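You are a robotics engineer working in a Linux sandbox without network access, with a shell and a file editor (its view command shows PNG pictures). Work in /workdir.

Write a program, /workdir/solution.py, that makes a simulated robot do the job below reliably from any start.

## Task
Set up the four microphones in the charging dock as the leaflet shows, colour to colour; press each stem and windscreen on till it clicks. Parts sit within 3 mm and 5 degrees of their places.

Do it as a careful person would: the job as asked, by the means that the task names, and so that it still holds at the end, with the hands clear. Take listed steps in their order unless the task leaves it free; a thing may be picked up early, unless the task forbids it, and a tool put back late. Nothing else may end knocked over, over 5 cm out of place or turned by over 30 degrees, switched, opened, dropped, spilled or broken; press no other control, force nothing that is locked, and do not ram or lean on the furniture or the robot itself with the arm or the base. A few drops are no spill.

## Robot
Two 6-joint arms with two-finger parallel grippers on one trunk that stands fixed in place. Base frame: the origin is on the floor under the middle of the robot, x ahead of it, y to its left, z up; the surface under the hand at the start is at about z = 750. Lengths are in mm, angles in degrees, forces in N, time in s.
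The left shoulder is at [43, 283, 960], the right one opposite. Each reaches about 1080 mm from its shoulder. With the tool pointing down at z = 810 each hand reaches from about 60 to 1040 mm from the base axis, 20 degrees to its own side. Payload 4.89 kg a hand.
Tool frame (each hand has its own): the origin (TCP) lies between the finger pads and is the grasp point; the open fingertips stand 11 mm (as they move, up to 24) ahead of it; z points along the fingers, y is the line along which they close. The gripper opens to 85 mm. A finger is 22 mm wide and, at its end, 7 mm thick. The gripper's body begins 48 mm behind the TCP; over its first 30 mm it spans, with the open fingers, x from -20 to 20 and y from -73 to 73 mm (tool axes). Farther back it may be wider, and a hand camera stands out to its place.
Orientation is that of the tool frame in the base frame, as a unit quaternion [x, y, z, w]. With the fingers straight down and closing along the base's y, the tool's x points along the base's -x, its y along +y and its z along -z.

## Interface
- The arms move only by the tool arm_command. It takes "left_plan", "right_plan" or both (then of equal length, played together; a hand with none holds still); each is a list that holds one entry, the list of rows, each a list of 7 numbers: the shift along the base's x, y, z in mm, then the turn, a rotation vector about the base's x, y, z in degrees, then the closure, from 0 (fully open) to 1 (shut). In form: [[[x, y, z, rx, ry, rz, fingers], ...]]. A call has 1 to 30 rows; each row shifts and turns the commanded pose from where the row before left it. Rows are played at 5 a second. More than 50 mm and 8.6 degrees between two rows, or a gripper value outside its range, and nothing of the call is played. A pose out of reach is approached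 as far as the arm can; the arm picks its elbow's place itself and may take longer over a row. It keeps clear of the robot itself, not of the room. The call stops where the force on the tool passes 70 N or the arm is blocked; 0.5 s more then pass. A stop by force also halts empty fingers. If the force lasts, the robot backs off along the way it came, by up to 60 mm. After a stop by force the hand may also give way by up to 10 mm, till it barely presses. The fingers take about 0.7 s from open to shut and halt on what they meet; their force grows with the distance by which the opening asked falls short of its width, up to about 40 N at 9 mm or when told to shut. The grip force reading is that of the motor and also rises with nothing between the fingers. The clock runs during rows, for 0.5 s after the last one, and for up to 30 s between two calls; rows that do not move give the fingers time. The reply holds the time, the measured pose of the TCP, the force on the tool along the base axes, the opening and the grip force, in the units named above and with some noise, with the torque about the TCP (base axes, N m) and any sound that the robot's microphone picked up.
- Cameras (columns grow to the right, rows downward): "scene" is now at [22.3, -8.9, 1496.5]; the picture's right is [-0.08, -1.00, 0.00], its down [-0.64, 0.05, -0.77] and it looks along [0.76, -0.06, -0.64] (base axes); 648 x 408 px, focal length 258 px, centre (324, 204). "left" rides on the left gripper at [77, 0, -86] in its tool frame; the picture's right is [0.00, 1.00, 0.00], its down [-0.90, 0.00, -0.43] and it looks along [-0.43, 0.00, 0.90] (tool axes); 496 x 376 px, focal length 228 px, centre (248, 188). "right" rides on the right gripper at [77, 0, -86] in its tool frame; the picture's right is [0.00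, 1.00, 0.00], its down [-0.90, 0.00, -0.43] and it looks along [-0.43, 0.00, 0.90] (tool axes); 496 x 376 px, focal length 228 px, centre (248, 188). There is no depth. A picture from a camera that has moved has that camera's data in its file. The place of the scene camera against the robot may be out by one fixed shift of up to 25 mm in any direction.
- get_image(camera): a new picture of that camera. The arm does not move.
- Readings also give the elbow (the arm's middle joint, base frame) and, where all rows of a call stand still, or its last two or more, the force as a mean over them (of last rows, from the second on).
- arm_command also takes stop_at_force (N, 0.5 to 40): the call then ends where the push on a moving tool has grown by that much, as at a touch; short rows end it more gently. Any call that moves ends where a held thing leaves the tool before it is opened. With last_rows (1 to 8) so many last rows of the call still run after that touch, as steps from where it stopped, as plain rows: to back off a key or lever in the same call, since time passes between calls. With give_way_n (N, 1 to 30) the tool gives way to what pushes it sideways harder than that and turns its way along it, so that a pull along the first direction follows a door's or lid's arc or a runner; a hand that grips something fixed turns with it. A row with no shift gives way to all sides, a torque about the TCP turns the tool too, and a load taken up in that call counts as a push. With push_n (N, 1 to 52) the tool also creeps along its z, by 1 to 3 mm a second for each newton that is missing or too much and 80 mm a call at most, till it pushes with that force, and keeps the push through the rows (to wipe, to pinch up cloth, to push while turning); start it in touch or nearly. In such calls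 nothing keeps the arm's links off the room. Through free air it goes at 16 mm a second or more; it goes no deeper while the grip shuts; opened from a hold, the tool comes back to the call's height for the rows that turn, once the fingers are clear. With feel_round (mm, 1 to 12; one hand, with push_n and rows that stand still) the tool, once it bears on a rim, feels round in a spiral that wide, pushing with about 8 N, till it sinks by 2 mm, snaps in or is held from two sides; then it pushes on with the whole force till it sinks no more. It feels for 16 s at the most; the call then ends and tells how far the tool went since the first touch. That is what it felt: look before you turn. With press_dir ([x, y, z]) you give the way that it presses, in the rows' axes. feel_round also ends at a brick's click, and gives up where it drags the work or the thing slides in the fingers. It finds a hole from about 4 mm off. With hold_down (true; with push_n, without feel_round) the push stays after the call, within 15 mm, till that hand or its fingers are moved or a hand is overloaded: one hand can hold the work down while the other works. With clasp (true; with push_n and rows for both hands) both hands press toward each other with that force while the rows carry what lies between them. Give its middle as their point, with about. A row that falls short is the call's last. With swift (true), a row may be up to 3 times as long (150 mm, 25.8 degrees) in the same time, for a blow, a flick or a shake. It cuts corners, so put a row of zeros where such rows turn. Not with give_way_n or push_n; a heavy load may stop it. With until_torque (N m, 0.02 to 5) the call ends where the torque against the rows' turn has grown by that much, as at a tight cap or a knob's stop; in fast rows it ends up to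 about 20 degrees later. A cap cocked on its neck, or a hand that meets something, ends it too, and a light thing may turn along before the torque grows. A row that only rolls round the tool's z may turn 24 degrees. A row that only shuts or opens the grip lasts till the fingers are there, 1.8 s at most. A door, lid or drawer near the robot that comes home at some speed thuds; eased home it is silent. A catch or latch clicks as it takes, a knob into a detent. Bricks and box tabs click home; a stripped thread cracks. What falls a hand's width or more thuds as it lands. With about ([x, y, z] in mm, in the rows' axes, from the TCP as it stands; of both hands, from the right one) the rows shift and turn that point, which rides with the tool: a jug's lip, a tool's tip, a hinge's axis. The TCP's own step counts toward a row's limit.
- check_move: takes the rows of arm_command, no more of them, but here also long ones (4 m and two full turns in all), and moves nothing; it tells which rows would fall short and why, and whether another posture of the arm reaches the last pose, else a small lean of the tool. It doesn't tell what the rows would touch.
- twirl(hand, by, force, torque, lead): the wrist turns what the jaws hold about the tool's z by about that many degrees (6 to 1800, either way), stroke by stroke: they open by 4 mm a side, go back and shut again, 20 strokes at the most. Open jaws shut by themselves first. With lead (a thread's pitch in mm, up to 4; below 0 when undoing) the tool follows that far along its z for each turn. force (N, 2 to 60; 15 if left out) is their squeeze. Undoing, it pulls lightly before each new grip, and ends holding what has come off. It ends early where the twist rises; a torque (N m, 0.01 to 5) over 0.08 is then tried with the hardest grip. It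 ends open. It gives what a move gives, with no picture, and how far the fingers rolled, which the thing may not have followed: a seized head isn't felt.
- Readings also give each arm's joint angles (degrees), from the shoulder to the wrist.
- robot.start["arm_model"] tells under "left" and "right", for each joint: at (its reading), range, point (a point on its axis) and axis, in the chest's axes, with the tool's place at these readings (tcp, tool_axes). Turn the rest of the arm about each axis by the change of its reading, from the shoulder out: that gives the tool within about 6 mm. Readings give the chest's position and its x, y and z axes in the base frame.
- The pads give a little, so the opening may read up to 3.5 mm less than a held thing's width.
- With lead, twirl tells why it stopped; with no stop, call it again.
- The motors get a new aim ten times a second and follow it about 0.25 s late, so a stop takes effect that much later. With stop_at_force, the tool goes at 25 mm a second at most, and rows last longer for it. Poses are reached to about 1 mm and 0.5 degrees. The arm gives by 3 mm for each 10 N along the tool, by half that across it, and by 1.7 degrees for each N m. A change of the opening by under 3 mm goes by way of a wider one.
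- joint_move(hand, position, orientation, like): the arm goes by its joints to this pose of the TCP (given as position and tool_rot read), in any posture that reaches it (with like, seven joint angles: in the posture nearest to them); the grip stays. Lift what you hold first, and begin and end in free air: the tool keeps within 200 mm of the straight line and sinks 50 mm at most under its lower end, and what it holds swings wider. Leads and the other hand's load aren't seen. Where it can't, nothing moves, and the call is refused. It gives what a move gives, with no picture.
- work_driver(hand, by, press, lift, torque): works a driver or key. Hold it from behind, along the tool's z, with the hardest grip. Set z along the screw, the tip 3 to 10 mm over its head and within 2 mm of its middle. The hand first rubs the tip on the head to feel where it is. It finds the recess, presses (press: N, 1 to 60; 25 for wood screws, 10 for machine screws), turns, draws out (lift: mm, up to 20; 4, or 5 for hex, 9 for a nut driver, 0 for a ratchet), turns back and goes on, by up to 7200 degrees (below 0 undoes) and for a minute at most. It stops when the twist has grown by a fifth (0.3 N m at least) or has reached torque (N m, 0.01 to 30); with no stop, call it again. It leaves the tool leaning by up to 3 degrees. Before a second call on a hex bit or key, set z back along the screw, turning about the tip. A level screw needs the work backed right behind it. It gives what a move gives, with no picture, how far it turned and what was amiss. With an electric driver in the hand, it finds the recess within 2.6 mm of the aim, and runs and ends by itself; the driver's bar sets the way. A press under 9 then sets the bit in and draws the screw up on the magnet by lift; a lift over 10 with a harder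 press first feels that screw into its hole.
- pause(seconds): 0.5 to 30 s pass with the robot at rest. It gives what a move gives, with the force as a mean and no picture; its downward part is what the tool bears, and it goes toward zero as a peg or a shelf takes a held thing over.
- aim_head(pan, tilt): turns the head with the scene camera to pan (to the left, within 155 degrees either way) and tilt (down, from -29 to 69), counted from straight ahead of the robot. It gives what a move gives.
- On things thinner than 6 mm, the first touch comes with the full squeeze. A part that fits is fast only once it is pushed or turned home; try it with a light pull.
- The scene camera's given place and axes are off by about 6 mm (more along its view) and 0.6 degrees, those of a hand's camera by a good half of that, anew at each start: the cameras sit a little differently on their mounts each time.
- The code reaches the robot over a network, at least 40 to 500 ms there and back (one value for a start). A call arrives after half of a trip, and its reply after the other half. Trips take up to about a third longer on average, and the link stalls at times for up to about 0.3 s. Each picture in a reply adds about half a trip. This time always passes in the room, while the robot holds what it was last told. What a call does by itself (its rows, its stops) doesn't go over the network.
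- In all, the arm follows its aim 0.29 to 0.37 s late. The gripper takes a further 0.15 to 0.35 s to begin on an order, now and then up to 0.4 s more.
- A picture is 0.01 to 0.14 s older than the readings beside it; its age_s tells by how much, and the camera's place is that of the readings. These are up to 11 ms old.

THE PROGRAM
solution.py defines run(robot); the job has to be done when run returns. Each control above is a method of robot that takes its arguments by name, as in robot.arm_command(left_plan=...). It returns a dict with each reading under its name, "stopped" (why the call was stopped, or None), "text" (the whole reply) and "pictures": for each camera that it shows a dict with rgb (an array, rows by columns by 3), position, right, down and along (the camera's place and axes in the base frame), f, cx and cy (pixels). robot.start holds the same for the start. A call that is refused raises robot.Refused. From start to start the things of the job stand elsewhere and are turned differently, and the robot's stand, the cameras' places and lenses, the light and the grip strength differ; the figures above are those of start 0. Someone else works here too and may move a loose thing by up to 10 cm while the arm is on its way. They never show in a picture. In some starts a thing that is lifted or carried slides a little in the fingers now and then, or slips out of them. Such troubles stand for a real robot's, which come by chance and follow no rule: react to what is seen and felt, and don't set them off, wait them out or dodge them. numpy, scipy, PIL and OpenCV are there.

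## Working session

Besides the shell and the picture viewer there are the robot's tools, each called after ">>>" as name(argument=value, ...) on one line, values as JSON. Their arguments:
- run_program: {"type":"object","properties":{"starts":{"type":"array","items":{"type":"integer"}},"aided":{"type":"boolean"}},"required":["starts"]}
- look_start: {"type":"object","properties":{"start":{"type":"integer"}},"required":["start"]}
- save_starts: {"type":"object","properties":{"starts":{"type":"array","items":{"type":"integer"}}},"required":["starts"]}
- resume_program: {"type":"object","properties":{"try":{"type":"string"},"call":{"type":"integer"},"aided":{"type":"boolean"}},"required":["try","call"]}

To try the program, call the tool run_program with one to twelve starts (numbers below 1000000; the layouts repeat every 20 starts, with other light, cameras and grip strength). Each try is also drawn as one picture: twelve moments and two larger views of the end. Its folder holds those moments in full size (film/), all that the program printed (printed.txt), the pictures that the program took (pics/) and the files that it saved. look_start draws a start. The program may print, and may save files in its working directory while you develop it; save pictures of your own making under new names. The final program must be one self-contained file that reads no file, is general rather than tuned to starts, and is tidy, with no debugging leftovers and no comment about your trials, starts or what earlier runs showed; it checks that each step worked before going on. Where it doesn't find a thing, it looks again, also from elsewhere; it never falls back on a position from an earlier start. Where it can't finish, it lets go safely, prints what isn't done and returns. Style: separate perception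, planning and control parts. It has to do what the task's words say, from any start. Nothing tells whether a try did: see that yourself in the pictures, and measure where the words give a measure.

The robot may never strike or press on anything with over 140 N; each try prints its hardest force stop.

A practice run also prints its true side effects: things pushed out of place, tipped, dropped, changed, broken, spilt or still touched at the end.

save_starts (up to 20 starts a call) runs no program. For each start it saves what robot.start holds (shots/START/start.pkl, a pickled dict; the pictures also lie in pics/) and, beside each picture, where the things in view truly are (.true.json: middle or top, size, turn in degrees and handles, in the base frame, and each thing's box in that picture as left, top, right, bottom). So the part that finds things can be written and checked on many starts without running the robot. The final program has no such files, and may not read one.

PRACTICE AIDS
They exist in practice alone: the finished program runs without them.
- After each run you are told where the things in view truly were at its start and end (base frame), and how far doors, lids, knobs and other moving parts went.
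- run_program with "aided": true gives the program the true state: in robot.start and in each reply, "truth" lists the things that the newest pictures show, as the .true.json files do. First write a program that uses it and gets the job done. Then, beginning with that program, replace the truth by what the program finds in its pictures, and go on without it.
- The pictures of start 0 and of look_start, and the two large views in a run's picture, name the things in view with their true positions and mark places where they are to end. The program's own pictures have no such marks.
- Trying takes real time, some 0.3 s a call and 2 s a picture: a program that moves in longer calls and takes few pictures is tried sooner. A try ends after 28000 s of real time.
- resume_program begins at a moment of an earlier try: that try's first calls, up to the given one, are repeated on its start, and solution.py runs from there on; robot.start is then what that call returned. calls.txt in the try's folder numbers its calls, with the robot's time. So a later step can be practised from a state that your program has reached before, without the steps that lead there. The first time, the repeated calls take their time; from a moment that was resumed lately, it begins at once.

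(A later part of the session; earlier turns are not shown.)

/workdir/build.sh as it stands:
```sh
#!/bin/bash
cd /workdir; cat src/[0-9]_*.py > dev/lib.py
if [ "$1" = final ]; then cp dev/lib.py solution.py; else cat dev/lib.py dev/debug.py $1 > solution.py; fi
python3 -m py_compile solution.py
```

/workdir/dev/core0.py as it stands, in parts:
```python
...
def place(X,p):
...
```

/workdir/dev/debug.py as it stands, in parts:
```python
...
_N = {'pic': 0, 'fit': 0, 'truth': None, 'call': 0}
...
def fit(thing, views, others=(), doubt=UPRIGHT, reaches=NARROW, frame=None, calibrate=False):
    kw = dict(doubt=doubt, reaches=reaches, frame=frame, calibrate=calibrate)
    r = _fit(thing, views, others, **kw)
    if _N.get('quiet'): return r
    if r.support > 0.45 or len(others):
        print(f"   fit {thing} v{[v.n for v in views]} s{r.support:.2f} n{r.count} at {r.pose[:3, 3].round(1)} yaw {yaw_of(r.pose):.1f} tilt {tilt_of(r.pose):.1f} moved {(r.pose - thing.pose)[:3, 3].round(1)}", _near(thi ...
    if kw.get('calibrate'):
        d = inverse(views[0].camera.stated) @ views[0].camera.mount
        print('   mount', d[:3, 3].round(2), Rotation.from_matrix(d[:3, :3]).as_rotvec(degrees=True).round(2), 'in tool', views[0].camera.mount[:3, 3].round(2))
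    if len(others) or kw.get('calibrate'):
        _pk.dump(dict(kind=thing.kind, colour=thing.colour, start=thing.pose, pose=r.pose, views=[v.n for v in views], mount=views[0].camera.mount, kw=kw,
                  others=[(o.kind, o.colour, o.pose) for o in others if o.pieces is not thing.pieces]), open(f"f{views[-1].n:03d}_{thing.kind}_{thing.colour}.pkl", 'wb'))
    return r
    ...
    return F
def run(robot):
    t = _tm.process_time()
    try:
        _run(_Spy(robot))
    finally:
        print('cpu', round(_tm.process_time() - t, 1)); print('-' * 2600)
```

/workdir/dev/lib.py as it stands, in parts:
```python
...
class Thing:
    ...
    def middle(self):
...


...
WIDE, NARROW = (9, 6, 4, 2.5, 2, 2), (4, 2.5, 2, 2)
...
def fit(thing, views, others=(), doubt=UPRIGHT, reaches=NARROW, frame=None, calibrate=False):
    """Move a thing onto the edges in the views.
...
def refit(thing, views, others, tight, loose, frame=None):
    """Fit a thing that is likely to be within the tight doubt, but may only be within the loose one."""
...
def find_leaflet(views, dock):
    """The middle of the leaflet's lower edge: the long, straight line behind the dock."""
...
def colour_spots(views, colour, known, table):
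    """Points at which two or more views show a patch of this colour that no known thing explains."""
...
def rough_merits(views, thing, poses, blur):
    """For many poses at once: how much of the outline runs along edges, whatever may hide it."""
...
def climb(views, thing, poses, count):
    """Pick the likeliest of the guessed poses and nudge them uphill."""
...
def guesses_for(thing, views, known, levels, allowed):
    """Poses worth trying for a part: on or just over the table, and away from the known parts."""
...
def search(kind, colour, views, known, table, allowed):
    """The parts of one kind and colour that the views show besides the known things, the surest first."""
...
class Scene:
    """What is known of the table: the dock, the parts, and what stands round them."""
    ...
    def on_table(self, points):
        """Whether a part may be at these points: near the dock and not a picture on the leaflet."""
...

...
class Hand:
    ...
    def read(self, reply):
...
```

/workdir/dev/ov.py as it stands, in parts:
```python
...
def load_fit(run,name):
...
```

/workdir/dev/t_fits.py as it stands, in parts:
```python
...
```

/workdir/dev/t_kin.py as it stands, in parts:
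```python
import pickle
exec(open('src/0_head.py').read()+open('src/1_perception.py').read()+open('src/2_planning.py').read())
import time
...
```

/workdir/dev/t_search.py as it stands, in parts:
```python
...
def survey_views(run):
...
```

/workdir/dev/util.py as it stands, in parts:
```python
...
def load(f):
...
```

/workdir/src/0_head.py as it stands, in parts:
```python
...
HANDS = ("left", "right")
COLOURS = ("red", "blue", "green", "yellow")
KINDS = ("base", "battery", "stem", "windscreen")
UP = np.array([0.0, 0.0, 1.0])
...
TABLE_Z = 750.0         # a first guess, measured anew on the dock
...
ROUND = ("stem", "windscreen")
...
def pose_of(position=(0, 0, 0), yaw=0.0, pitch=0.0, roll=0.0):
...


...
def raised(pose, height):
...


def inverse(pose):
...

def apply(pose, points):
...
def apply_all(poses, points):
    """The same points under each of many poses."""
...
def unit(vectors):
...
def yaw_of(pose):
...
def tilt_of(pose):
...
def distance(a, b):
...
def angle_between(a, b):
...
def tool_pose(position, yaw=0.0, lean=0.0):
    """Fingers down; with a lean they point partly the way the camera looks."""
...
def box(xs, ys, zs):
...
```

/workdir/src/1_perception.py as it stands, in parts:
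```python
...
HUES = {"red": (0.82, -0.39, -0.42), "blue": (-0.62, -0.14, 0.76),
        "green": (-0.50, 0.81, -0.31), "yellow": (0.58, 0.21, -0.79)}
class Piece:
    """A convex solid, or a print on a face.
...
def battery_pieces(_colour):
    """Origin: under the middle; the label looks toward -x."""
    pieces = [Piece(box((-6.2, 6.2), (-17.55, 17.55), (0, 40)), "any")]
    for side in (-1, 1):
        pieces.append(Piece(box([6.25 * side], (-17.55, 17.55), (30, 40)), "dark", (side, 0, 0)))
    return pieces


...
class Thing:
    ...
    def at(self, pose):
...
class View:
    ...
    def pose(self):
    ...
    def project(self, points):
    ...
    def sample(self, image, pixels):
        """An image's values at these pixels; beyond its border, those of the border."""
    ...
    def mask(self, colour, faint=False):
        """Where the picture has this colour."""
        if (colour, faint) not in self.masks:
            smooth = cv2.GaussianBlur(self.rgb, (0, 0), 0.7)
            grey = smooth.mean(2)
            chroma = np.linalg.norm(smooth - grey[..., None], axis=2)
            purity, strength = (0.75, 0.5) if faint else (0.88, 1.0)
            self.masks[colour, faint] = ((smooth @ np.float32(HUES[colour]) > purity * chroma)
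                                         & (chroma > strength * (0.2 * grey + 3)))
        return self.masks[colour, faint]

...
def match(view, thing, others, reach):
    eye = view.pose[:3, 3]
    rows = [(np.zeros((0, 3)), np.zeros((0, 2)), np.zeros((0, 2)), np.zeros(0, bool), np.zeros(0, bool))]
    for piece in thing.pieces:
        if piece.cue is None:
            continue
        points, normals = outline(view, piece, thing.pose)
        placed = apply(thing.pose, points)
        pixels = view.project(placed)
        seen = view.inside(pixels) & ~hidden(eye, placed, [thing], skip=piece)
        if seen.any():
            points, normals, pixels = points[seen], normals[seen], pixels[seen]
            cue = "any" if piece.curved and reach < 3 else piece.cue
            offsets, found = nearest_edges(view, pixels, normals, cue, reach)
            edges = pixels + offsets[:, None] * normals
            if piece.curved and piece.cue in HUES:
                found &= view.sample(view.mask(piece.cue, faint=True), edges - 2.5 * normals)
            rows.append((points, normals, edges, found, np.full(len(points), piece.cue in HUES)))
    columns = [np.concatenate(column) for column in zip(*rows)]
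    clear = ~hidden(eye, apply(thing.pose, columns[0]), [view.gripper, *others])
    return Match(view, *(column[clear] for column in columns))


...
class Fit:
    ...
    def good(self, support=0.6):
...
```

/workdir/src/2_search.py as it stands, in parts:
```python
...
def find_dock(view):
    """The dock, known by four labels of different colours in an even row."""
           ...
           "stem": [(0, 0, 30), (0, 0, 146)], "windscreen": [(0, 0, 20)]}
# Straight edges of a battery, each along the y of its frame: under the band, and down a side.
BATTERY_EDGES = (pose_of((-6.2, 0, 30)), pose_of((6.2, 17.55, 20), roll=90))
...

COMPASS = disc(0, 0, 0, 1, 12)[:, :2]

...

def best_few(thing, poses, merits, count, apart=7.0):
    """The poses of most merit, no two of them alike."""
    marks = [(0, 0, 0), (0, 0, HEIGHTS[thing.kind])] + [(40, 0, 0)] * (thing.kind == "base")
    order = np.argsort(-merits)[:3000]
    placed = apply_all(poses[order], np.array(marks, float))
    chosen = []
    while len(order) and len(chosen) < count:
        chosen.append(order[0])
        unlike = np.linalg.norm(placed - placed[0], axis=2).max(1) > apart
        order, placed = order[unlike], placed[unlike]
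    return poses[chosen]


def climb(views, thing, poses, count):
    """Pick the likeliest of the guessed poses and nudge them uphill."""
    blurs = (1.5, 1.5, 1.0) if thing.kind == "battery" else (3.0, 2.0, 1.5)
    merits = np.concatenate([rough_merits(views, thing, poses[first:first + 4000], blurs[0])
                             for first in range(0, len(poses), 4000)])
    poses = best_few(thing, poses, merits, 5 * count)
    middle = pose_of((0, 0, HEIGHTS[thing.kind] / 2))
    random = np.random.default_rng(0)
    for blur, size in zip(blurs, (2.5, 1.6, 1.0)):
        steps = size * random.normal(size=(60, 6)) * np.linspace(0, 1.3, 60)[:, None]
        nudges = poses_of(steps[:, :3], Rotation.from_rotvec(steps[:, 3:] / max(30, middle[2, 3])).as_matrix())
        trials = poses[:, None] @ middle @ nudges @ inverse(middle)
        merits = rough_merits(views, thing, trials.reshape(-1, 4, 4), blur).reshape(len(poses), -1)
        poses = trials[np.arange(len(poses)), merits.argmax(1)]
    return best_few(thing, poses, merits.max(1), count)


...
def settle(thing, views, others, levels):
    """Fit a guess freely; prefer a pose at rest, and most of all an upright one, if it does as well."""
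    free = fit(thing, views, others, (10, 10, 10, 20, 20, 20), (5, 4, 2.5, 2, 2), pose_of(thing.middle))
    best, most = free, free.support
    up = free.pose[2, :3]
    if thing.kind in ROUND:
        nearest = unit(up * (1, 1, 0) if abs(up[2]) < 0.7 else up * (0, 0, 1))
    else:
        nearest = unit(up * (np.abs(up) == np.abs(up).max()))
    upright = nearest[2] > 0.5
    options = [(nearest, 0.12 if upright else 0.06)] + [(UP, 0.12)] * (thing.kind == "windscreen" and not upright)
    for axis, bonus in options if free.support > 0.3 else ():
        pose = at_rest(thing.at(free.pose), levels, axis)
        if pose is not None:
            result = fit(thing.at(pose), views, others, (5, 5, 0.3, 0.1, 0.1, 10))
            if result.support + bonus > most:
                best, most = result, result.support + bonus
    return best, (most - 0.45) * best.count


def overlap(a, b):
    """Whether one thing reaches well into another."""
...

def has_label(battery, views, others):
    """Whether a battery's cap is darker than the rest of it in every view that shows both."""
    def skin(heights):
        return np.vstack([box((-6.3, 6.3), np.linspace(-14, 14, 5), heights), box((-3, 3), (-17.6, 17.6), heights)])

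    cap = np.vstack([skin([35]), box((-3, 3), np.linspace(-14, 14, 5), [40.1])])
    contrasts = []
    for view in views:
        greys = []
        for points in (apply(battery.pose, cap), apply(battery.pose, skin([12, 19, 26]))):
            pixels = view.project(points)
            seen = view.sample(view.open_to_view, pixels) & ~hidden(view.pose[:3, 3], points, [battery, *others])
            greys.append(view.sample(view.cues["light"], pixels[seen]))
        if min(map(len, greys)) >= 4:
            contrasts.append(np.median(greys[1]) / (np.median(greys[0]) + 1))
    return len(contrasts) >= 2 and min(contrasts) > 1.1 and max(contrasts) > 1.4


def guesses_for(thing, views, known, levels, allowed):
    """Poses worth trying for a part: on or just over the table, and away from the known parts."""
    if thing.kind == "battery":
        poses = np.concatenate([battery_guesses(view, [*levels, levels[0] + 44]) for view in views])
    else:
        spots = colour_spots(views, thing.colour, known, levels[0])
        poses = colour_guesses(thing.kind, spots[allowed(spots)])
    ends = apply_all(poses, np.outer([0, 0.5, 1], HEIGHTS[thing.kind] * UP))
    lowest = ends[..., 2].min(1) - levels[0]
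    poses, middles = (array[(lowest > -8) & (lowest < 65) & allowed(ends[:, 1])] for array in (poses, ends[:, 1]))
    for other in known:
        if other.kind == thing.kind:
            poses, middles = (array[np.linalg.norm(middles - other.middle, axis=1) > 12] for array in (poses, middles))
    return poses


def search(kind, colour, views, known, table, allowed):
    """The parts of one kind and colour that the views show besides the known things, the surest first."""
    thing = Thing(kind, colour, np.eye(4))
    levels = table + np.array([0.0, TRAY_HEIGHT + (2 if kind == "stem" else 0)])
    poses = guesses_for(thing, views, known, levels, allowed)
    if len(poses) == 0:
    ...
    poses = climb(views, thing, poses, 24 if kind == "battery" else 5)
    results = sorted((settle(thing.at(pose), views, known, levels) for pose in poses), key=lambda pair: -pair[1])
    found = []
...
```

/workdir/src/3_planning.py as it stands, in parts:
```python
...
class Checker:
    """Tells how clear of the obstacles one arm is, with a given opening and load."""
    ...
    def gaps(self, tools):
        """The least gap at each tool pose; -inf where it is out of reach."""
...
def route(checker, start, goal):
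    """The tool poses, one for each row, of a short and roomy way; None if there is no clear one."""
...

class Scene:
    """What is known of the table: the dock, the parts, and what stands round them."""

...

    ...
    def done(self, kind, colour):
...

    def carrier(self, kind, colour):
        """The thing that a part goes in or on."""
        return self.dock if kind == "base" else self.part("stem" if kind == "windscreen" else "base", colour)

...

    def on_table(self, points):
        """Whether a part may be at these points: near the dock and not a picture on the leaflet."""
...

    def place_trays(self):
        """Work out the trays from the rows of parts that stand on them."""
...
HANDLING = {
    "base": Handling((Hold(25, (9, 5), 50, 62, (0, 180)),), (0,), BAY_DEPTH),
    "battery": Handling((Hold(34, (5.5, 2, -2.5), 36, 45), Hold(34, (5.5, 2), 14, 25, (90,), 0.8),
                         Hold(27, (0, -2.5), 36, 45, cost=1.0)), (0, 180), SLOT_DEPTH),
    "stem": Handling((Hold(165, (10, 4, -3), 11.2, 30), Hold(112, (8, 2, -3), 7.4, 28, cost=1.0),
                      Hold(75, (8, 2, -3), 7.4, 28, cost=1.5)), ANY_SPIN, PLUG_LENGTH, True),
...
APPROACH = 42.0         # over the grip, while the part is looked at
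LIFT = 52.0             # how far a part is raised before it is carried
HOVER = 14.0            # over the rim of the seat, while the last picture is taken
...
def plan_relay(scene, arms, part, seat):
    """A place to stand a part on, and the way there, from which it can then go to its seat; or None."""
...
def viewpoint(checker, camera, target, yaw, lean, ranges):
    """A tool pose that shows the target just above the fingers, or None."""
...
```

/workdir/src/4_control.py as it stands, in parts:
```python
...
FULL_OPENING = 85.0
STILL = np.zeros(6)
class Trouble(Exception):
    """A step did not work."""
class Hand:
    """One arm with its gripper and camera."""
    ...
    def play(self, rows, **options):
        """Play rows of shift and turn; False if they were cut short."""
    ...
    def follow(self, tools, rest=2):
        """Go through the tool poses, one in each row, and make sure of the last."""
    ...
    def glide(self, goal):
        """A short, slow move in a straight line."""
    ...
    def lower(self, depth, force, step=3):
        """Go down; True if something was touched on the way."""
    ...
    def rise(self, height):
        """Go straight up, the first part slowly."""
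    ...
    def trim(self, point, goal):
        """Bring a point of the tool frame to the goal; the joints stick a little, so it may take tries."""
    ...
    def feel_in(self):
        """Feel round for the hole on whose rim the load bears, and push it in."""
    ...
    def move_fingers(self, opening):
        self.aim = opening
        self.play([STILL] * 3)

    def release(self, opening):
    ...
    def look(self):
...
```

```bash
cd /workdir; python3 - <<'EOF'
p='src/2_search.py'; s=open(p).read()
a=s.index('def has_label'); b=s.index('def guesses_for')
s=s[:a]+s[b:]
s=s.replace('''COMPASS = ''','''def label_contrasts(views, poses):
    """For many poses of a battery: how many times lighter its label looks than its band."""
    total, weight = np.zeros(len(poses)), np.full(len(poses), 1e-6)
    for view, side in itertools.product(views, (-1, 1)):
        points = apply_all(poses, box([6.2 * side], np.linspace(-13, 13, 5), (35, 26, 14)))
        pixels = view.project(points)
        greys = np.log(view.sample(view.cues["light"], pixels).clip(0) + 3).reshape(-1, 5, 3)
        contrast = np.sort(greys[..., 1:].max(2) - greys[..., 0], axis=1)[:, 1].clip(-1, 1.2)
        facing = (unit(view.pose[:3, 3] - points[:, 6]) * side * poses[:, :3, 0]).sum(1)
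        share = (facing - 0.2).clip(0) * view.sample(view.open_to_view, pixels).all(1)
        total, weight = total + share * contrast, weight + share
    return np.exp(total / np.maximum(weight, 0.15))


COMPASS = ''')
s=s.replace('''for view in views])
    else:
        spots''','''for view in views])
        poses = poses[label_contrasts(views, poses) > 1.4]
    else:
        spots''')
s=s.replace("def best_few(thing, poses, merits, count, apart=7.0):","def best_few(thing, poses, merits, count, apart=10.0):")
s=s.replace('''    return best_few(thing, poses, merits.max(1), count)''','''    merits = merits.max(1)
    if thing.kind == "battery":
        merits *= label_contrasts(views, poses) > 1.6
    return best_few(thing, poses[merits > 0], merits[merits > 0], count)''')
s=s.replace('''    options = [(nearest, 0.12 if upright else 0.06)] + [(UP, 0.12)] *''','''    options = [(nearest, 0.15 if upright else 0.1)] + [(UP, 0.15)] *''')
s=s.replace("    return best, (most - 0.45) * best.count\n","    return Fit(best.pose, most, best.count)\n")
a=s.index('    results = sorted((settle')
s=s[:a]+'''    results = [settle(thing.at(pose), views, known, levels) for pose in poses]
    found = []
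    for result in sorted(results, key=lambda result: (0.45 - result.support) * result.count):
        part = Thing(kind, colour, result.pose)
        part.merit = (result.support, result.count)
        if (result.good(CONVINCING[kind]) and allowed(part.middle)
                and not any(overlap(part, other) for other in known + found)
                and (kind != "battery" or label_contrasts(views, part.pose[None])[0] > 1.6)):
            found.append(part)
    return found
'''
s=s.replace("# Straight edges of a battery","CONVINCING = {\"base\": 0.7, \"battery\": 0.72, \"stem\": 0.7, \"windscreen\": 0.85}\n# Straight edges of a battery")
open(p,'w').write(s)
p='src/1_perception.py'; s=open(p).read()
s=s.replace('''(0, 40)), "any")]
''','''(0, 40)), "any"),
              Piece(box((-6.2, 6.2), (-17.55, 17.55), [40.05]), "any", UP)]
''')
open(p,'w').write(s)
EOF
./build.sh; python3 dev/t_search.py runs/008_start{0,2,7} > /tmp/o1 2>&1 & python3 dev/t_search.py runs/008_start{17,1,10} > /tmp/o2 2>&1; wait; cat /tmp/o1 /tmp/o2 | grep -v "leaflet\|stem"
```

```text
runs/008_start0
     base r s1.13 n771 e0.4,-0.3 | b s1.14 n1001 e0.2,-0.2 | g s1.12 n696 e0.3,-0.5 | y s1.15 n880 e0.8,-0.2
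     wind r s1.13 n150 e0.8,0.2 | b s1.13 n154 e0.7,0.3 | g s0.96 n151 e0.4,0.4 | y s1.08 n187 e0.7,0.3
     batt  s1.03 n443 e0.5,0.7 |  s0.98 n398 e0.4,0.2 |  s1.01 n363 e0.7,0.1 |  s1.03 n347 e0.7,0.4
  found 16 t 20
runs/008_start2
     base r s1.13 n774 e0.7,-0.7 | b s1.14 n973 e1.0,-0.8 | g s1.13 n697 e0.4,-1.0 | y s1.15 n890 e1.3,-0.8
     wind r s1.00 n147 e0.4,0.6 | b s1.12 n151 e0.7,0.7 | g s0.98 n144 e1.3,0.6 | y s1.07 n182 e2.0,0.8
     batt  s0.97 n469 e2.1,0.9 |  s1.00 n337 e1.4,0.6 |  s0.91 n340 e0.9,0.5 |  s0.92 n328 e0.8,0.7 |  s0.77 n345 e58.5,-24.8 t35 BAD[834. 185. 765.]
  found 16 t 20
runs/008_start7
     base r s1.15 n847 e0.5,-0.0 | b s1.15 n1003 e0.4,-0.3 | g s1.13 n680 e0.4,-0.0
     wind r s1.13 n127 e0.5,0.9 | b s1.12 n150 e0.4,0.9 | g s1.05 n139 e0.4,0.9 | y s1.07 n174 e0.7,0.8
     batt  s1.01 n457 e0.6,1.1 |  s0.98 n425 e0.4,0.9 |  s0.99 n368 e0.9,0.9 |  s0.95 n385 e0.5,0.9
  found 15 t 23
runs/008_start17
     base r s1.13 n764 e0.6,-0.8 | b s1.14 n1029 e1.2,-0.9 | g s1.12 n691 e0.6,-1.0 | y s1.15 n875 e0.9,-0.8
     wind r s1.12 n130 e0.7,0.5 | b s1.12 n154 e1.0,0.6 | g s1.05 n141 e0.8,0.6 | y s1.11 n180 e1.0,0.6
     batt  s1.00 n432 e0.7,0.5 |  s1.01 n372 e0.6,0.4 |  s0.97 n384 e0.5,0.4
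  found 15 t 21
runs/008_start1
     base r s1.10 n733 e0.8,-0.5 | b s1.10 n969 e0.7,-0.5 | g s1.07 n663 e1.0,-0.8 | y s1.08 n825 e0.6,-0.4
     wind r s1.14 n146 e0.9,0.1 | b s1.12 n149 e0.2,0.2 | g s1.04 n147 e0.7,0.3 | y s1.13 n174 e0.7,0.2
     batt  s1.03 n415 e1.1,0.2 |  s0.94 n329 e0.7,0.1 |  s1.01 n277 e0.8,0.1
  found 15 t 18
runs/008_start10
     base r s1.14 n755 e0.3,-0.2 | b s1.14 n1015 e0.7,-0.6 | g s1.11 n683 e0.4,-0.4 | y s1.15 n858 e0.2,-0.3
     wind r s1.14 n150 e0.7,0.5 | b s1.11 n154 e0.6,0.6 | g s0.98 n153 e0.6,0.5 | y s1.08 n186 e0.9,0.5
     batt  s0.92 n476 e0.8,0.9 |  s0.88 n393 e0.6,0.3 |  s0.92 n340 e0.9,0.3 |  s0.91 n296 e0.6,0.5
  found 16 t 21
```

```bash
cd /workdir; cat > /tmp/c.py <<'EOF'
import sys; sys.path.insert(0,'dev')
from t_search import *
np.set_printoptions(suppress=True,linewidth=200)
run='runs/008_start7'; sc=Scene(); sc.dock,views=survey_views(run)[0]; sc.leaflet=find_leaflet(views,sc.dock)
sp=colour_spots(views,'yellow',[sc.dock],sc.table); print(sp.round(),sc.on_table(sp))
t=Thing('base','yellow',np.eye(4)); lv=sc.table+np.array([0,20.]); G=guesses_for(t,views,[sc.dock],lv,sc.on_table); print(len(G))
for p in climb(views,t,G,5):
    r=settle(t.at(p),views,[sc.dock],lv); print('  ',t.at(p).middle.round(),yaw_of(p).round(),tilt_of(p).round(),rough_merits(views,t,p[None],1.5).round(),'->',t.at(r.pose).middle.round(),yaw_of(r.pose).round(),tilt_of(r.pose).round(),round(r.support,2),r.count)
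for run in ['runs/008_start%d'%i for i in (17,1,0)]:
    sc=Scene(); sc.dock,views=survey_views(run)[1]; sc.leaflet=find_leaflet(views,sc.dock)
    t=Thing('battery',None,np.eye(4)); lv=sc.table+np.array([0,20.])
    G=guesses_for(t,views,[sc.dock],lv,sc.on_table); M=rough_merits(views,t,G,1.5); P=climb(views,t,G,24)
    print(run,len(G),'top',np.sort(M)[[-1,-30,-300]].round())
    for x in {tuple(x['centre']):x for v in views for x in v.truth if 'battery' in x['name']}.values():
        p=pose_of([*x['centre'][:2],lv[1]],x['yaw']+90); r=fit(t.at(p),views,[],(5,5,.3,.1,.1,10))
        near=lambda G:(np.linalg.norm(G[:,:3,3]-p[:3,3],axis=1)<7)&(G[:,2,2]>0.9)&(np.abs(G[:,:3,0]@p[:3,0])>0.95)
        print('  ',x['centre'],round(r.support,2),r.count,'rough',rough_merits(views,t,r.pose[None],1.5).round(),'guesses',near(G).sum(),M[near(G)].max().round() if near(G).any() else '','climbed',np.flatnonzero(near(P)),'contrast',label_contrasts(views,r.pose[None]).round(2),[label_contrasts([v],r.pose[None]).round(2)[0].item() for v in views])
EOF
python3 /tmp/c.py
```

```text
[[ 767. -349.  798.]
 [ 934. -227.  887.]
 [ 943. -228.  894.]
 [ 826. -202.  762.]
 [ 826. -185.  761.]
 [1034. -248.  809.]
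 [ 755. -227.  992.]
 [ 766. -340.  798.]] [ True  True  True  True  True False  True  True]
34500
   [ 766. -345.  786.] -87.0 2.0 [1344.] -> [ 765. -345.  787.] -86.0 0.0 1.15 847
   [ 766. -346.  785.] 95.0 4.0 [1217.] -> [ 765. -345.  787.] 94.0 0.0 0.84 848
   [ 771. -348.  786.] -88.0 20.0 [1196.] -> [ 765. -345.  787.] -86.0 0.0 1.15 847
   [ 765. -352.  783.] -87.0 16.0 [972.] -> [ 765. -345.  787.] -86.0 0.0 1.15 847
   [ 772. -348.  784.] 93.0 28.0 [947.] -> [ 765. -345.  787.] 94.0 0.0 0.84 848
runs/008_start17 3776 top [585. 335. 195.]
   [702.0, 383.0, 790.0] 0.84 473 rough [477.] guesses 2 118.0 climbed [] contrast [1.25] [1.04, 1.21, 1.0]
   [780.0, 383.0, 790.0] 0.86 382 rough [484.] guesses 4 491.0 climbed [3] contrast [2.97] [1.0, 2.97, 1.0]
   [858.0, 382.0, 790.0] 0.84 432 rough [548.] guesses 2 507.0 climbed [1] contrast [3.02] [1.66, 3.32, 1.75]
   [936.0, 382.0, 790.0] 0.77 418 rough [627.] guesses 4 585.0 climbed [0] contrast [3.28] [3.27, 3.32, 3.22]
runs/008_start1 3322 top [496. 295. 159.]
   [696.0, 114.0, 790.0] 0.81 497 rough [485.] guesses 0  climbed [] contrast [1.36] [1.01, 1.13, 1.2]
   [774.0, 104.0, 790.0] 0.76 370 rough [361.] guesses 2 361.0 climbed [5] contrast [3.32] [1.0, 3.32, 1.0]
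   [851.0, 95.0, 790.0] 0.87 419 rough [505.] guesses 2 485.0 climbed [1] contrast [3.26] [2.19, 3.32, 1.08]
   [929.0, 85.0, 790.0] 0.71 403 rough [518.] guesses 3 496.0 climbed [0] contrast [2.49] [3.32, 3.32, 0.87]
runs/008_start0 3207 top [553. 309. 170.]
   [675.0, 188.0, 790.0] 0.87 447 rough [481.] guesses 4 462.0 climbed [2] contrast [2.74] [2.74, 1.0, 1.0]
   [753.0, 196.0, 790.0] 0.77 398 rough [358.] guesses 3 362.0 climbed [7] contrast [3.32] [1.0, 3.32, 1.0]
   [830.0, 204.0, 790.0] 0.83 400 rough [484.] guesses 3 489.0 climbed [1] contrast [3.17] [1.0, 3.32, 1.46]
   [908.0, 211.0, 790.0] 0.76 427 rough [547.] guesses 3 553.0 climbed [0] contrast [2.84] [3.32, 3.32, 1.83]
```

```bash
cd /workdir; cat > /tmp/c.py <<'EOF'
import sys; sys.path.insert(0,'dev')
from t_search import *
np.set_printoptions(suppress=True,linewidth=200)
run='runs/008_start7'; sc=Scene(); sc.dock,views=survey_views(run)[0]; sc.leaflet=find_leaflet(views,sc.dock)
for c in COLOURS[:3]: sc.parts+=search('base',c,views,[sc.dock]+sc.parts,sc.table,sc.on_table)[:1]
K=[sc.dock]+sc.parts
t=Thing('base','yellow',np.eye(4)); lv=sc.table+np.array([0,20.]); G=guesses_for(t,views,K,lv,sc.on_table); print(len(G))
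for p in climb(views,t,G,5):
    r=settle(t.at(p),views,K,lv); print('  ',t.at(p).middle.round(),yaw_of(p).round(),tilt_of(p).round(),rough_merits(views,t,p[None],1.5).round(),'->',t.at(r.pose).middle.round(),yaw_of(r.pose).round(),tilt_of(r.pose).round(),round(r.support,2),r.count,[overlap(t.at(r.pose),o) for o in K])
print(search('base','yellow',views,K,sc.table,sc.on_table))
sc.leaflet=find_leaflet(load_fit(run,'f013_dock_None')['vs'],sc.dock)
print(len(search('base','yellow',views,K,sc.table,sc.on_table)))
sp=colour_spots(views,'yellow',K,sc.table); print(sp.round(),sc.on_table(sp))
EOF
python3 /tmp/c.py 2>&1 | cut -c1-220
```

```text
33906
   [ 768. -340.  783.] -86.0 12.0 [897.] -> [ 765. -345.  787.] -86.0 0.0 1.15 847 [False, True, False, False]
   [ 762. -353.  784.] 93.0 18.0 [891.] -> [ 765. -345.  787.] 94.0 0.0 0.84 848 [False, True, False, False]
   [ 772. -352.  784.] -92.0 29.0 [881.] -> [ 765. -345.  787.] -86.0 0.0 1.15 847 [False, True, False, False]
   [ 766. -345.  818.] -90.0 178.0 [796.] -> [ 766. -345.  817.] -86.0 179.0 0.99 115 [False, True, False, False]
   [ 765. -337.  781.] 95.0 20.0 [792.] -> [ 765. -345.  787.] 94.0 0.0 0.84 848 [False, True, False, False]
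[]
0
[[ 767. -349.  798.]
 [ 934. -227.  887.]
 [ 943. -228.  894.]
 [ 826. -202.  762.]
 [ 826. -185.  761.]
 [1034. -248.  809.]
 [ 755. -227.  992.]
 [ 766. -340.  798.]] [ True  True  True  True  True False  True  True]
```

```bash
cd /workdir; python3 - <<'EOF'
p='src/1_perception.py'; s=open(p).read()
s=s.replace('''            if piece.curved and piece.cue in HUES:
                found &= view.sample(view.mask(piece.cue, faint=True), edges - 2.5 * normals)
''','''            if piece.cue in HUES:
                inset = 2.5 if piece.curved else 1.5
                found &= view.sample(view.mask(piece.cue, faint=True), edges - inset * normals)
''').replace("purity, strength = (0.75, 0.5)","purity, strength = (0.82, 0.5)")
open(p,'w').write(s)
EOF
./build.sh; python3 dev/t_search.py runs/008_start{0,2,7} > /tmp/o1 2>&1 & python3 dev/t_search.py runs/008_start{1,10} > /tmp/o2 2>&1;  python3 dev/t_fits.py runs/006_start{2,4,6,7} >> /tmp/o2; wait; cat /tmp/o1 /tmp/o2 | grep -v "leaflet\|batt"; python3 - <<'EOF'
import sys; sys.path.insert(0,'/workdir/dev')
from t_search import *
for c in COLOURS:
    out=[]
    for run in ['runs/008_start%d'%i for i in (0,2,7,17,1,10)]:
        for d,views in survey_views(run)[:1]:
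            px=np.vstack([v.rgb[cv2.erode(v.mask(c).astype(np.uint8),np.ones((3,3)))>0] for v in views]); ch=unit(px-px.mean(1,keepdims=True))
            out.append([round(float(np.median(ch@unit(np.array(HUES[k])))),2) for k in COLOURS])
    print(c,np.min(out,0),np.max(out,0))
EOF
```

```text
runs/008_start0
     base r s1.13 n771 e0.4,-0.3 | b s1.14 n1001 e0.2,-0.2 | g s1.12 n696 e0.3,-0.5 | y s1.15 n880 e0.8,-0.2
     stem r s1.10 n463 e0.2,0.9 | b s1.13 n362 e0.3,0.7 | g s1.07 n518 e0.9,0.7 | y s1.07 n461 e0.3,0.8
     wind r s1.13 n150 e0.8,0.2 | b s1.13 n154 e0.7,0.3 | g s0.96 n151 e0.4,0.4 | y s1.08 n187 e0.7,0.3
  found 16 t 21
runs/008_start2
     base r s1.13 n774 e0.7,-0.7 | b s1.14 n973 e1.0,-0.8 | g s1.13 n697 e0.4,-1.0 | y s1.15 n890 e1.3,-0.8
     stem r s1.03 n377 e1.5,1.1 | b s1.09 n415 e0.8,1.3 | g s1.03 n507 e1.6,1.0 | y s1.03 n431 e1.3,1.2
     wind r s1.00 n147 e0.4,0.6 | b s1.12 n151 e0.7,0.7 | g s0.98 n144 e1.3,0.6 | y s1.07 n182 e2.0,0.8
  found 16 t 21
runs/008_start7
     base r s1.13 n749 e0.8,0.0 | b s1.15 n1003 e0.4,-0.3 | g s1.12 n680 e0.4,-0.0 | y s1.15 n847 e0.4,-0.1
     stem r s1.08 n434 e0.6,1.3 | b s1.13 n320 e0.6,1.4 | g s1.04 n420 e0.3,1.4 | y s1.07 n419 e0.5,1.1
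     wind r s1.13 n127 e0.5,0.9 | b s1.12 n150 e0.4,0.9 | g s1.05 n139 e0.4,0.9 | y s1.07 n174 e0.7,0.8
  found 16 t 21
runs/008_start1
     base r s1.10 n733 e0.8,-0.5 | b s1.10 n969 e0.7,-0.5 | g s1.07 n663 e1.0,-0.8 | y s1.08 n825 e0.6,-0.4
     stem r s1.04 n443 e0.9,0.6 | b s1.03 n367 e1.3,0.7 | g s1.04 n483 e0.1,0.6 | y s1.05 n375 e0.5,0.5
     wind r s1.14 n146 e0.9,0.1 | b s1.12 n149 e0.2,0.2 | g s1.04 n147 e0.7,0.3 | y s1.13 n174 e0.7,0.2
  found 15 t 20
runs/008_start10
     base r s1.14 n755 e0.3,-0.2 | b s1.14 n1015 e0.7,-0.6 | g s1.11 n683 e0.4,-0.4 | y s1.15 n858 e0.2,-0.3
     stem r s0.96 n464 e0.3,0.9 | b s1.12 n359 e0.4,1.0 | g s0.99 n521 e0.7,1.0 | y s1.02 n460 e0.4,0.9
     wind r s1.14 n150 e0.7,0.5 | b s1.11 n154 e0.6,0.6 | g s0.98 n153 e0.6,0.5 | y s1.08 n186 e0.9,0.5
  found 16 t 21
stem(3, 3, 0.3) 15 sup [0.79 0.8  0.91] n 112.0 rms [0.89 0.58 0.84] old [0.79 0.53 0.85] gone 0.18
stem(0.3, 1, 0.3) 15 sup [0.79 0.8  0.85] n 112.0 rms [0.93 0.42 1.31] old [0.94 0.4  1.31] gone 0.21
stem(3, 3, 3) 15 sup [0.75 0.8  0.87] n 112.0 rms [0.95 0.48 0.97] old [1.   0.52 0.86] gone 0.25
windscreen(3, 3, 0.3) 14 sup [0.85 0.85 0.93] n 96.0 rms [0.5  1.1  1.33] old [0.56 1.08 1.23] gone 0.13
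stem(2, 2, 0.2) 13 sup [0.67 0.79 0.86] n 87.0 rms [0.91 0.55 1.26] old [0.92 0.59 1.24] gone 0.26
windscreen(0.3, 1, 0.3) 14 sup [0.41 0.67 0.86] n 78.0 rms [1.13 0.63 0.59] old [1.1  0.56 0.5 ] gone 0.03
windscreen(3, 3, 3) 13 sup [0.91 0.93 0.98] n 90.0 rms [1.02 0.55 1.69] old [0.97 0.59 0.76] gone 0.07
red [ 1.   -0.76 -0.64  0.68] [ 1.   -0.74 -0.62  0.7 ]
blue [-0.76  1.   -0.08 -1.  ] [-0.76  1.   -0.07 -1.  ]
green [-0.8   0.18  0.96 -0.17] [-0.75  0.26  0.98 -0.09]
yellow [ 0.75 -1.    0.07  1.  ] [ 0.76 -1.    0.09  1.  ]
```

```bash
cd /workdir; python3 - <<'EOF'
p='src/3_planning.py'; s=open(p).read()
s=s.replace('''    def carrier(self, kind, colour):''','''    def loose(self, kind, colour):
        """The parts that would do for a seat, the nearest to the robot first; batteries have no colour."""
        parts = [part for part in self.parts if part.kind == kind and part.colour in (colour, None) and not part.done]
        return sorted(parts, key=lambda part: part.pose[0, 3])

    def missing(self):
        """Kind and colour of the parts whose place is not known."""
        wanted = [(kind, colour) for kind in ("base", "stem", "windscreen") for colour in COLOURS
                  if self.part(kind, colour) is None]
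        return wanted + [("battery", None)] * (len(COLOURS) - sum(part.kind == "battery" for part in self.parts))

    def due(self, kind, colour):
        """Whether a seat is there and still empty."""
        return not self.done(kind, colour) and (kind == "base" or self.done(CARRIERS[kind], colour))

    def carrier(self, kind, colour):''')
s=s.replace('''self.part("stem" if kind == "windscreen" else "base", colour)''','''self.part(CARRIERS[kind], colour)''')
s=s.replace('''    def on_table(self''','''    def off_seat(self, part, colour):
        """How far a part is from its seat: sideways, upward and in angle."""
        seat = self.seat(part.kind, colour)
        shift = part.middle - part.at(seat).middle
        turned = tilt_of(inverse(seat) @ part.pose) if part.kind in ROUND else min(
            angle_between(seat @ pose_of(yaw=spin), part.pose) for spin in HANDLING[part.kind].spins)
        return np.linalg.norm(shift[:2]), shift[2], turned

    def seated(self, part, colour):
        sideways, upward, turned = self.off_seat(part, colour)
        return sideways < 3 and abs(upward) < 4 and turned < 5

    def record(self, part, colour):
        """Note that a part is home; its height is then that of its seat."""
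        part.pose = raised(part.pose, self.seat(part.kind, colour)[2, 3] - part.pose[2, 3])
        part.colour, part.done = colour, True

    def on_table(self''')
s=s.replace('''class Scene:''','''CARRIERS = {"battery": "base", "stem": "base", "windscreen": "stem"}


class Scene:''')
open(p,'w').write(s)
p='src/2_search.py'; s=open(p).read()
s=s.replace("        part.merit = (result.support, result.count)\n","")
s+='''

STEADY = (3, 3, 0.3, 0.2, 0.2, 3)       # the doubt about a part that has not been disturbed,
ASKEW = (8, 8, 3, 4, 4, 8)              # about one that may have been,
SEATED = (2, 2, 3, 0.3, 0.3, 3)         # and about one that has been put in its seat
SEARCH_RADIUS = 270.0


def review(scene, views):
    """Check the known parts against the views, and forget those that are gone."""
    for part in list(scene.parts):
        result = fit(part, views, scene.parts, STEADY)
        if result.count > 150 and result.support < (0.3 if part.done else 0.55):
            scene.parts.remove(part)
        elif not part.done and result.good(0.75) and distance(result.pose, part.pose) > 2:
            part.pose = result.pose


def discover(scene, views, target):
    """Look for the missing parts in their seats, and then round the target."""
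    def allowed(points):
        return scene.on_table(points) & (np.linalg.norm(points[..., :2] - target[:2], axis=-1) < SEARCH_RADIUS)

    for kind, colour in itertools.product(KINDS, COLOURS):
        if scene.due(kind, colour) and (kind, None if kind == "battery" else colour) in scene.missing():
            part = Thing(kind, None if kind == "battery" else colour, scene.seat(kind, colour))
            result = fit(part, views, scene.parts, SEATED, WIDE)
            if result.good(0.75) and result.count > 100:
                scene.parts.append(part.at(result.pose))
    for kind, colour in dict.fromkeys(scene.missing()):
        found = search(kind, colour, views, scene.parts, scene.table, allowed)
        scene.parts += found[:scene.missing().count((kind, colour))]
'''
s=s.replace("masks = [view.mask(colour)","masks = [view.mask(colour)")
s=s.replace("found = search(kind, colour, views, scene.parts,","found = search(kind, colour, views, [scene.dock, *scene.parts],")
open(p,'w').write(s)
EOF
cat > src/5_job.py <<'EOF'


# =================================================================== job

# Yaw (toward the hand's own side) and lean of the tool for the looks at one place.
CALIBRATION_LOOKS = ((0, 0), (-80, 20), (60, -10), (0, 35), (-30, -15))
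SWEEP_LOOKS = ((-75, 10), (-25, 0), (10, 35), (70, 10))
RANGES = (320, 350, 380, 420, 470)
# Places at which to look for parts, in the frame of the dock: first the two trays.
SITES = ((0, 240), (0, -240), (40, 0), (-220, 0), (-200, 280), (-200, -280), (170, 370), (170, -370),
         (-30, 470), (-30, -470))
FIRM = (0.3, 1, 0.3, 0.2, 0.1, 0.2)     # the doubt about a held part, in the tool frame,
SLID = (6, 1.5, 6, 2, 12, 2)            # and about one that has slid between the pads


class Job:
    def __init__(self, robot):
        self.hands = {name: Hand(robot, name) for name in HANDS}
        self.arms = {name: hand.arm for name, hand in self.hands.items()}
        self.scene = Scene()
        self.unswept = []       # the places not looked at since something last went astray
        self.pressed = set()    # kind and colour of the parts that have clicked
        self.origin = None      # where the part in hand was picked up

    # ---------------------------------------------------------- getting about

    def checker(self, hand, opening=None):
        if hand.load is None:
            return Checker(hand.arm, self.scene.obstacles(), opening or hand.opening)
        obstacles = self.scene.obstacles(without=[hand.load])
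        return Checker(hand.arm, obstacles, hand.opening, (hand.load.kind, hand.in_hand))

    def go(self, hand, goal):
        way = route(self.checker(hand), hand.pose, goal)
        if way is None:
            raise Trouble(f"there is no clear way for the {hand.name} hand")
        hand.follow(way)

    def carry(self, hand, pose):
        self.go(hand, pose @ inverse(hand.in_hand))

    def park(self, hand):
        goal = tool_pose((480, hand.arm.side * 480, self.scene.table + 340))
        if distance(hand.pose, goal) > 20:
            self.go(hand, goal)

    def use(self, name):
        """One hand works at a time; the other waits at its side."""
        for hand in self.hands.values():
            if hand.name != name:
                self.park(hand)
        return self.hands[name]

    # ---------------------------------------------------------------- looking

    def look_at(self, hand, target, looks):
        """Pictures of a place from those of the directions that the hand can get to."""
        views = []
        for yaw, lean in looks:
            tool = viewpoint(self.checker(hand, FULL_OPENING), hand.camera, target, yaw * hand.arm.side, lean, RANGES)
            way = None if tool is None else route(self.checker(hand), hand.pose, tool)
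            if way is not None:
                hand.follow(way)
                hand.move_fingers(FULL_OPENING)
                views.append(hand.look())
        return views

    def locate_dock(self):
        scene = self.scene
        for name, x, y in (("right", 750, -80), ("right", 700, -300), ("left", 750, 150), ("left", 600, 0)):
            for view in self.look_at(self.use(name), np.array([x, y, TABLE_Z]), [(0, 0)]):
                found = find_dock(view)
                if found:
                    scene.dock, scene.colours = found
                    scene.leaflet = find_leaflet([view], scene.dock)
                    return
        raise Trouble("the dock was not found")

    def calibrate(self, hand):
        """Find the true mount of a hand's camera, and with it the dock; return the pictures."""
        dock, views = self.scene.dock, []
        for aside in (40, 0):
            views += self.look_at(hand, apply(dock.pose, (-30, aside * hand.arm.side, 0)), CALIBRATION_LOOKS)
            if len(views) >= 4:
                result = fit(dock, views, (), (30, 30, 15, 0.05, 0.05, 10), (12, *WIDE), calibrate=True)
                if result.good():
                    dock.pose = result.pose
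                    return views
        raise Trouble(f"the {hand.name} camera could not be calibrated on the dock")

    def sweep(self, target):
        """Look at a place from several sides and bring the scene up to date."""
        scene = self.scene
        target = np.array([*target[:2], scene.table + 30])
        views = self.look_at(self.use("left" if target[1] > 0 else "right"), target, SWEEP_LOOKS)
        if len(views) >= 2:
            review(scene, views)
            discover(scene, views, target)
            for kind, colour in itertools.product(KINDS, COLOURS):
                if scene.due(kind, colour) and (not HANDLING[kind].clicks or (kind, colour) in self.pressed):
                    for part in scene.loose(kind, colour):
                        if scene.seated(part, colour):
                            scene.record(part, colour)

    def sites(self):
        return [apply(self.scene.dock.pose, (*site, 0)) for site in SITES]

    def survey(self):
        scene = self.scene
        self.locate_dock()
        views = self.calibrate(self.use("right")) + self.calibrate(self.use("left"))
        scene.leaflet = find_leaflet(views, scene.dock)
        self.unswept = self.sites()
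        while self.unswept and scene.missing():
            self.sweep(self.unswept.pop(0))
        scene.place_trays()
        scene.surveyed = True

    # --------------------------------------------------------------- handling

    def grip(self, hand, part, transfer):
        """Look at a part from close by, and shut the fingers on it."""
        hold = transfer.grip.hold
        hand.move_fingers(hold.opening)
        self.go(hand, raised(part.pose @ transfer.pick, APPROACH))
        result = refit(part, [hand.look()], self.scene.parts, STEADY, ASKEW)
        if not result.good(0.55):
            raise Trouble("it is no longer where it was")
        part.pose = result.pose
        goal = part.pose @ transfer.pick
        if self.checker(hand).gaps([goal])[0] < -1.5:
            raise Trouble("it has shifted, and there is no room for the fingers")
        hand.glide(raised(goal, 22))
        hand.trim((0, 0, 0), raised(goal, 22)[:3, 3])
        hand.lower(hand.pose[2, 3] - goal[2, 3], force=8, step=5)
        if distance(hand.pose, goal) > 4:
            raise Trouble("the fingers did not get down to it")
        in_hand = inverse(hand.pose) @ part.pose
        hand.move_fingers(0)
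        if abs(hand.opening - hold.width) > 4.5:
            hand.move_fingers(hold.opening)
            raise Trouble("the fingers did not shut on it as they should")
        hand.load, hand.in_hand, self.origin = part, in_hand, part.pose

    def check_load(self, hand, view):
        """Measure how the part sits in the fingers; True if it has slid."""
        part = hand.load
        part.pose = view.tool @ hand.in_hand
        result = refit(part, [view], self.scene.parts, FIRM, SLID, view.tool @ pose_of((0, 0, 12)))
        if not result.good(0.35):
            raise Trouble("it cannot be made out between the fingers")
        slid = distance(result.pose, part.pose) > 3 or angle_between(result.pose, part.pose) > 2
        part.pose, hand.in_hand = result.pose, inverse(view.tool) @ result.pose
        return slid

    def line_up(self, hand, colour, spin):
        """Hold the part just over its seat, judged by a picture that shows them both."""
        scene, kind = self.scene, hand.load.kind
        depth = HANDLING[kind].depth
        for _ in range(3):
            self.carry(hand, raised(scene.seat(kind, colour) @ spin, depth + HOVER))
            view = hand.look()
            if not self.check_load(hand, view):
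                break
        carrier = scene.carrier(kind, colour)
        result = fit(carrier, [view], scene.parts, (2, 2, 0.2, 0.1, 0.1, 2 if carrier.kind == "base" else 0.1))
        if not result.good(0.45):
            raise Trouble(f"the {carrier} is no longer where it was")
        carrier.pose = result.pose
        entry = raised(scene.seat(kind, colour) @ spin, depth + 3)
        hand.glide(entry @ inverse(hand.in_hand))
        hand.trim(hand.in_hand[:3, 3], entry[:3, 3])

    def push_home(self, hand, colour, short):
        """Lower the part into its seat, and press it till it clicks if it is made to; True if it is in."""
        part = hand.load
        how, level = HANDLING[part.kind], self.scene.seat(part.kind, colour)[2, 3]
        hand.clicked = False
        hand.lower(part.pose[2, 3] - level - (short or -5), force=6)
        if not hand.clicked and part.pose[2, 3] - level > how.depth - 5:
            hand.feel_in()
        if not hand.clicked and part.pose[2, 3] - level > how.depth - 5:
            return False
        if how.clicks and not hand.clicked:
            hand.lower(part.pose[2, 3] - level + 10, force=22, step=2)
            if not hand.clicked and part.pose[2, 3] - level > 3:
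                return False
        self.pressed.add((part.kind, colour))
        return True

    def let_go(self, hand):
        hand.release(hand.opening + 11)
        hand.rise(APPROACH)

    def set_down(self, hand, pose):
        """Stand the part in hand at a pose on the table or on its tray."""
        self.carry(hand, raised(pose, LIFT))
        self.check_load(hand, hand.look())
        hand.glide(raised(pose, 28) @ inverse(hand.in_hand))
        hand.trim(hand.in_hand[:3, 3], raised(pose, 28)[:3, 3])
        hand.lower(28 + 5, force=5)
        self.let_go(hand)

    def install(self, part, colour, transfer):
        scene, how = self.scene, HANDLING[part.kind]
        hand = self.use(transfer.hand)
        sideways, upward, turned = scene.off_seat(part, colour)
        stuck_in = how.clicks and sideways < 4 and upward < how.depth - 5 and turned < 8
        self.grip(hand, part, transfer)
        if not (stuck_in and self.push_home(hand, colour, 0)):
            hand.rise(LIFT)
            for _ in range(3):
                self.line_up(hand, colour, transfer.spin)
                if self.push_home(hand, colour, transfer.grip.short):
                    break
                hand.rise(scene.seat(part.kind, colour)[2, 3] + how.depth + HOVER - part.pose[2, 3])
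            else:
                raise Trouble("it would not go in")
        self.let_go(hand)
        part.pose = scene.seat(part.kind, colour) @ transfer.spin
        result = fit(part, [hand.look()], scene.parts, SEATED)
        if not (result.good(0.55) and scene.seated(part.at(result.pose), colour)):
            raise Trouble("it does not seem to sit right")
        part.pose = result.pose
        scene.record(part, colour)

    def relay(self, part, goal, transfer):
        """Stand a part on the table, to take it anew from there."""
        hand = self.use(transfer.hand)
        self.grip(hand, part, transfer)
        hand.rise(LIFT)
        self.set_down(hand, goal @ transfer.spin)
        self.sweep(part.middle)

    def free(self, hand):
        """Put back what a hand holds, and get it clear of the things."""
        if hand.load is not None:
            try:
                self.set_down(hand, self.origin)
            except Trouble:
                if hand.load is not None:
                    hand.lower(hand.load.pose[2, 3] - self.scene.table + 20, force=5, step=5)
                    self.let_go(hand)
        elif self.checker(hand).gaps([hand.pose])[0] < 8:
            hand.rise(APPROACH)

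    def recover(self, part):
        """After a step with a part has failed, find out how things stand."""
        for hand in self.hands.values():
            self.free(hand)
        self.scene.parts.remove(part)
        self.unswept = sorted(self.sites(), key=lambda site: np.linalg.norm(site - part.middle))
        self.sweep(part.middle)

    # ------------------------------------------------------------ the whole job

    def attempt(self, kind, colour):
        """Try once to fill a seat."""
        scene = self.scene
        while self.unswept and scene.due(kind, colour) and not scene.loose(kind, colour):
            self.sweep(self.unswept.pop(0))
        if not scene.due(kind, colour):
            return
        parts, seat = scene.loose(kind, colour), scene.seat(kind, colour)
        try:
            for part in parts:
                transfer = plan_transfer(scene, self.arms, part, seat, HANDLING[kind].depth)
                if transfer is not None:
                    return self.install(part, colour, transfer)
            for part in parts:
                relay = plan_relay(scene, self.arms, part, seat)
                if relay is not None:
                    return self.relay(part, *relay)
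            print(f"{colour} {kind}: " + ("no grip on it was found" if parts else "it was not found"))
        except Trouble as trouble:
            print(f"{colour} {kind}: {trouble}")
            self.recover(part)

    def assemble(self):
        """The leaflet's steps in their order; in each, the bays farthest from the stems come first."""
        for kind in KINDS:
            for colour in self.scene.colours[::-1] * 2:
                for _ in range(3):
                    try:
                        if self.scene.due(kind, colour):
                            self.attempt(kind, colour)
                    except Trouble as trouble:
                        print(f"{colour} {kind}: {trouble}")

    def finish(self):
        for hand in self.hands.values():
            try:
                self.free(hand)
                self.park(hand)
            except Trouble as trouble:
                print(trouble)
        undone = [f"{colour} {kind}" for kind in KINDS for colour in COLOURS if not self.scene.done(kind, colour)]
        print("Not done: " + ", ".join(undone) if undone else "All four microphones are set up.")


def run(robot):
    job = Job(robot)
    try:
        job.survey()
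        job.assemble()
        job.sweep(job.scene.dock.pose[:3, 3])
        job.assemble()
    except Trouble as trouble:
        print(trouble)
    finally:
        job.finish()
EOF
python3 - <<'EOF'
p='/workdir/src/4_control.py'; s=open(p).read()
s=s.replace('''        self.aim = opening
        self.play([STILL] * 3)
''','''        if opening != self.aim:
            self.aim = opening
            self.play([STILL] * 3)
''')
open(p,'w').write(s)
p='/workdir/dev/debug.py'; s=open(p).read()
s=s.replace("def run(robot):","""def _loud(name):
    f = getattr(Job, name)
    def g(s, *a):
        d = [f"{x.hand} h{x.grip.hold.height} w{x.grip.hold.width} lean {np.degrees(np.arcsin(-x.grip.pose[0, 2] if abs(x.grip.pose[0, 2]) > abs(x.grip.pose[1, 2]) else x.grip.pose[1, 2])):.0f} short {x.grip.short:.1f} m{x.merit:.1f}" if isinstance(x, Transfer) else x.name if isinstance(x, Hand) else (x[:3, 3] if x.ndim == 2 else x).round() if isinstance(x, np.ndarray) else str(x) for x in a]
        print('==', name, *d)
        _pk.dump((s.scene.dock and s.scene.dock.pose, s.scene.colours, s.scene.leaflet, s.scene.trays, [(p.kind, p.colour, p.pose, p.done) for p in s.scene.parts], {n: (h.camera.stated, h.camera.mount) for n, h in s.hands.items()}), open(f"s{_N['call']:03d}.pkl", 'wb'))
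        return f(s, *a)
    setattr(Job, name, g)
for _n in ('install', 'relay', 'recover', 'sweep', 'set_down'): _loud(_n)
_plan = plan_transfer
def plan_transfer(*a):
    t = _tm.process_time(); r = _plan(*a)
    if r is None or _tm.process_time() - t > 5: print('   plan', a[2], r is not None, round(_tm.process_time() - t, 1), 's')
    return r
def run(robot):""")
s=s.replace("if r.support > 0.45 or len(others):","if (r.support > 0.45 or len(others)) and (len(views) < 2 or calibrate or r.support < 0.7):")
s=s.replace("    if len(others) or kw.get('calibrate'):","    if len(others) and len(views) < 2 or kw.get('calibrate'):")
s=s.replace("""open(f"f{views[-1].n:03d}_{thing.kind}_{thing.colour}.pkl", 'wb')""","""open(f"f{views[-1].n:03d}_{thing.kind}_{thing.colour}{'_w' if reaches is WIDE else ''}.pkl", 'wb')""")
open(p,'w').write(s)
EOF
./build.sh && echo ok
cat > dev/sum.py <<'EOF'
"""short summary of runs: messages that are not routine"""
import sys,re
for run in sys.argv[1:]:
    L=open(run+'/printed.txt').read().split('\n'); t=[l for l in L if l.startswith('   [')]
    print('#',run,t[-1].split()[1] if t else '',sum("'snap'" in l for l in L),'snaps'); cur=''
    for l in L:
        if l.startswith('== install'): cur=l
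        odd=(l and not l.startswith((' ','==','---'))) or l.startswith(('== relay','== recover','== set_down','   plan')) or 'feel_round' in l or ('STOP' in l and 'touch' not in l) or ('HEARD' in l and 'snap' not in l)
        if odd:
            if cur and not l.startswith(('All','cpu','Not done')): print('  ',cur); cur=''
            print('    ',l.strip()[:230])
EOF
```

```text
ok
```

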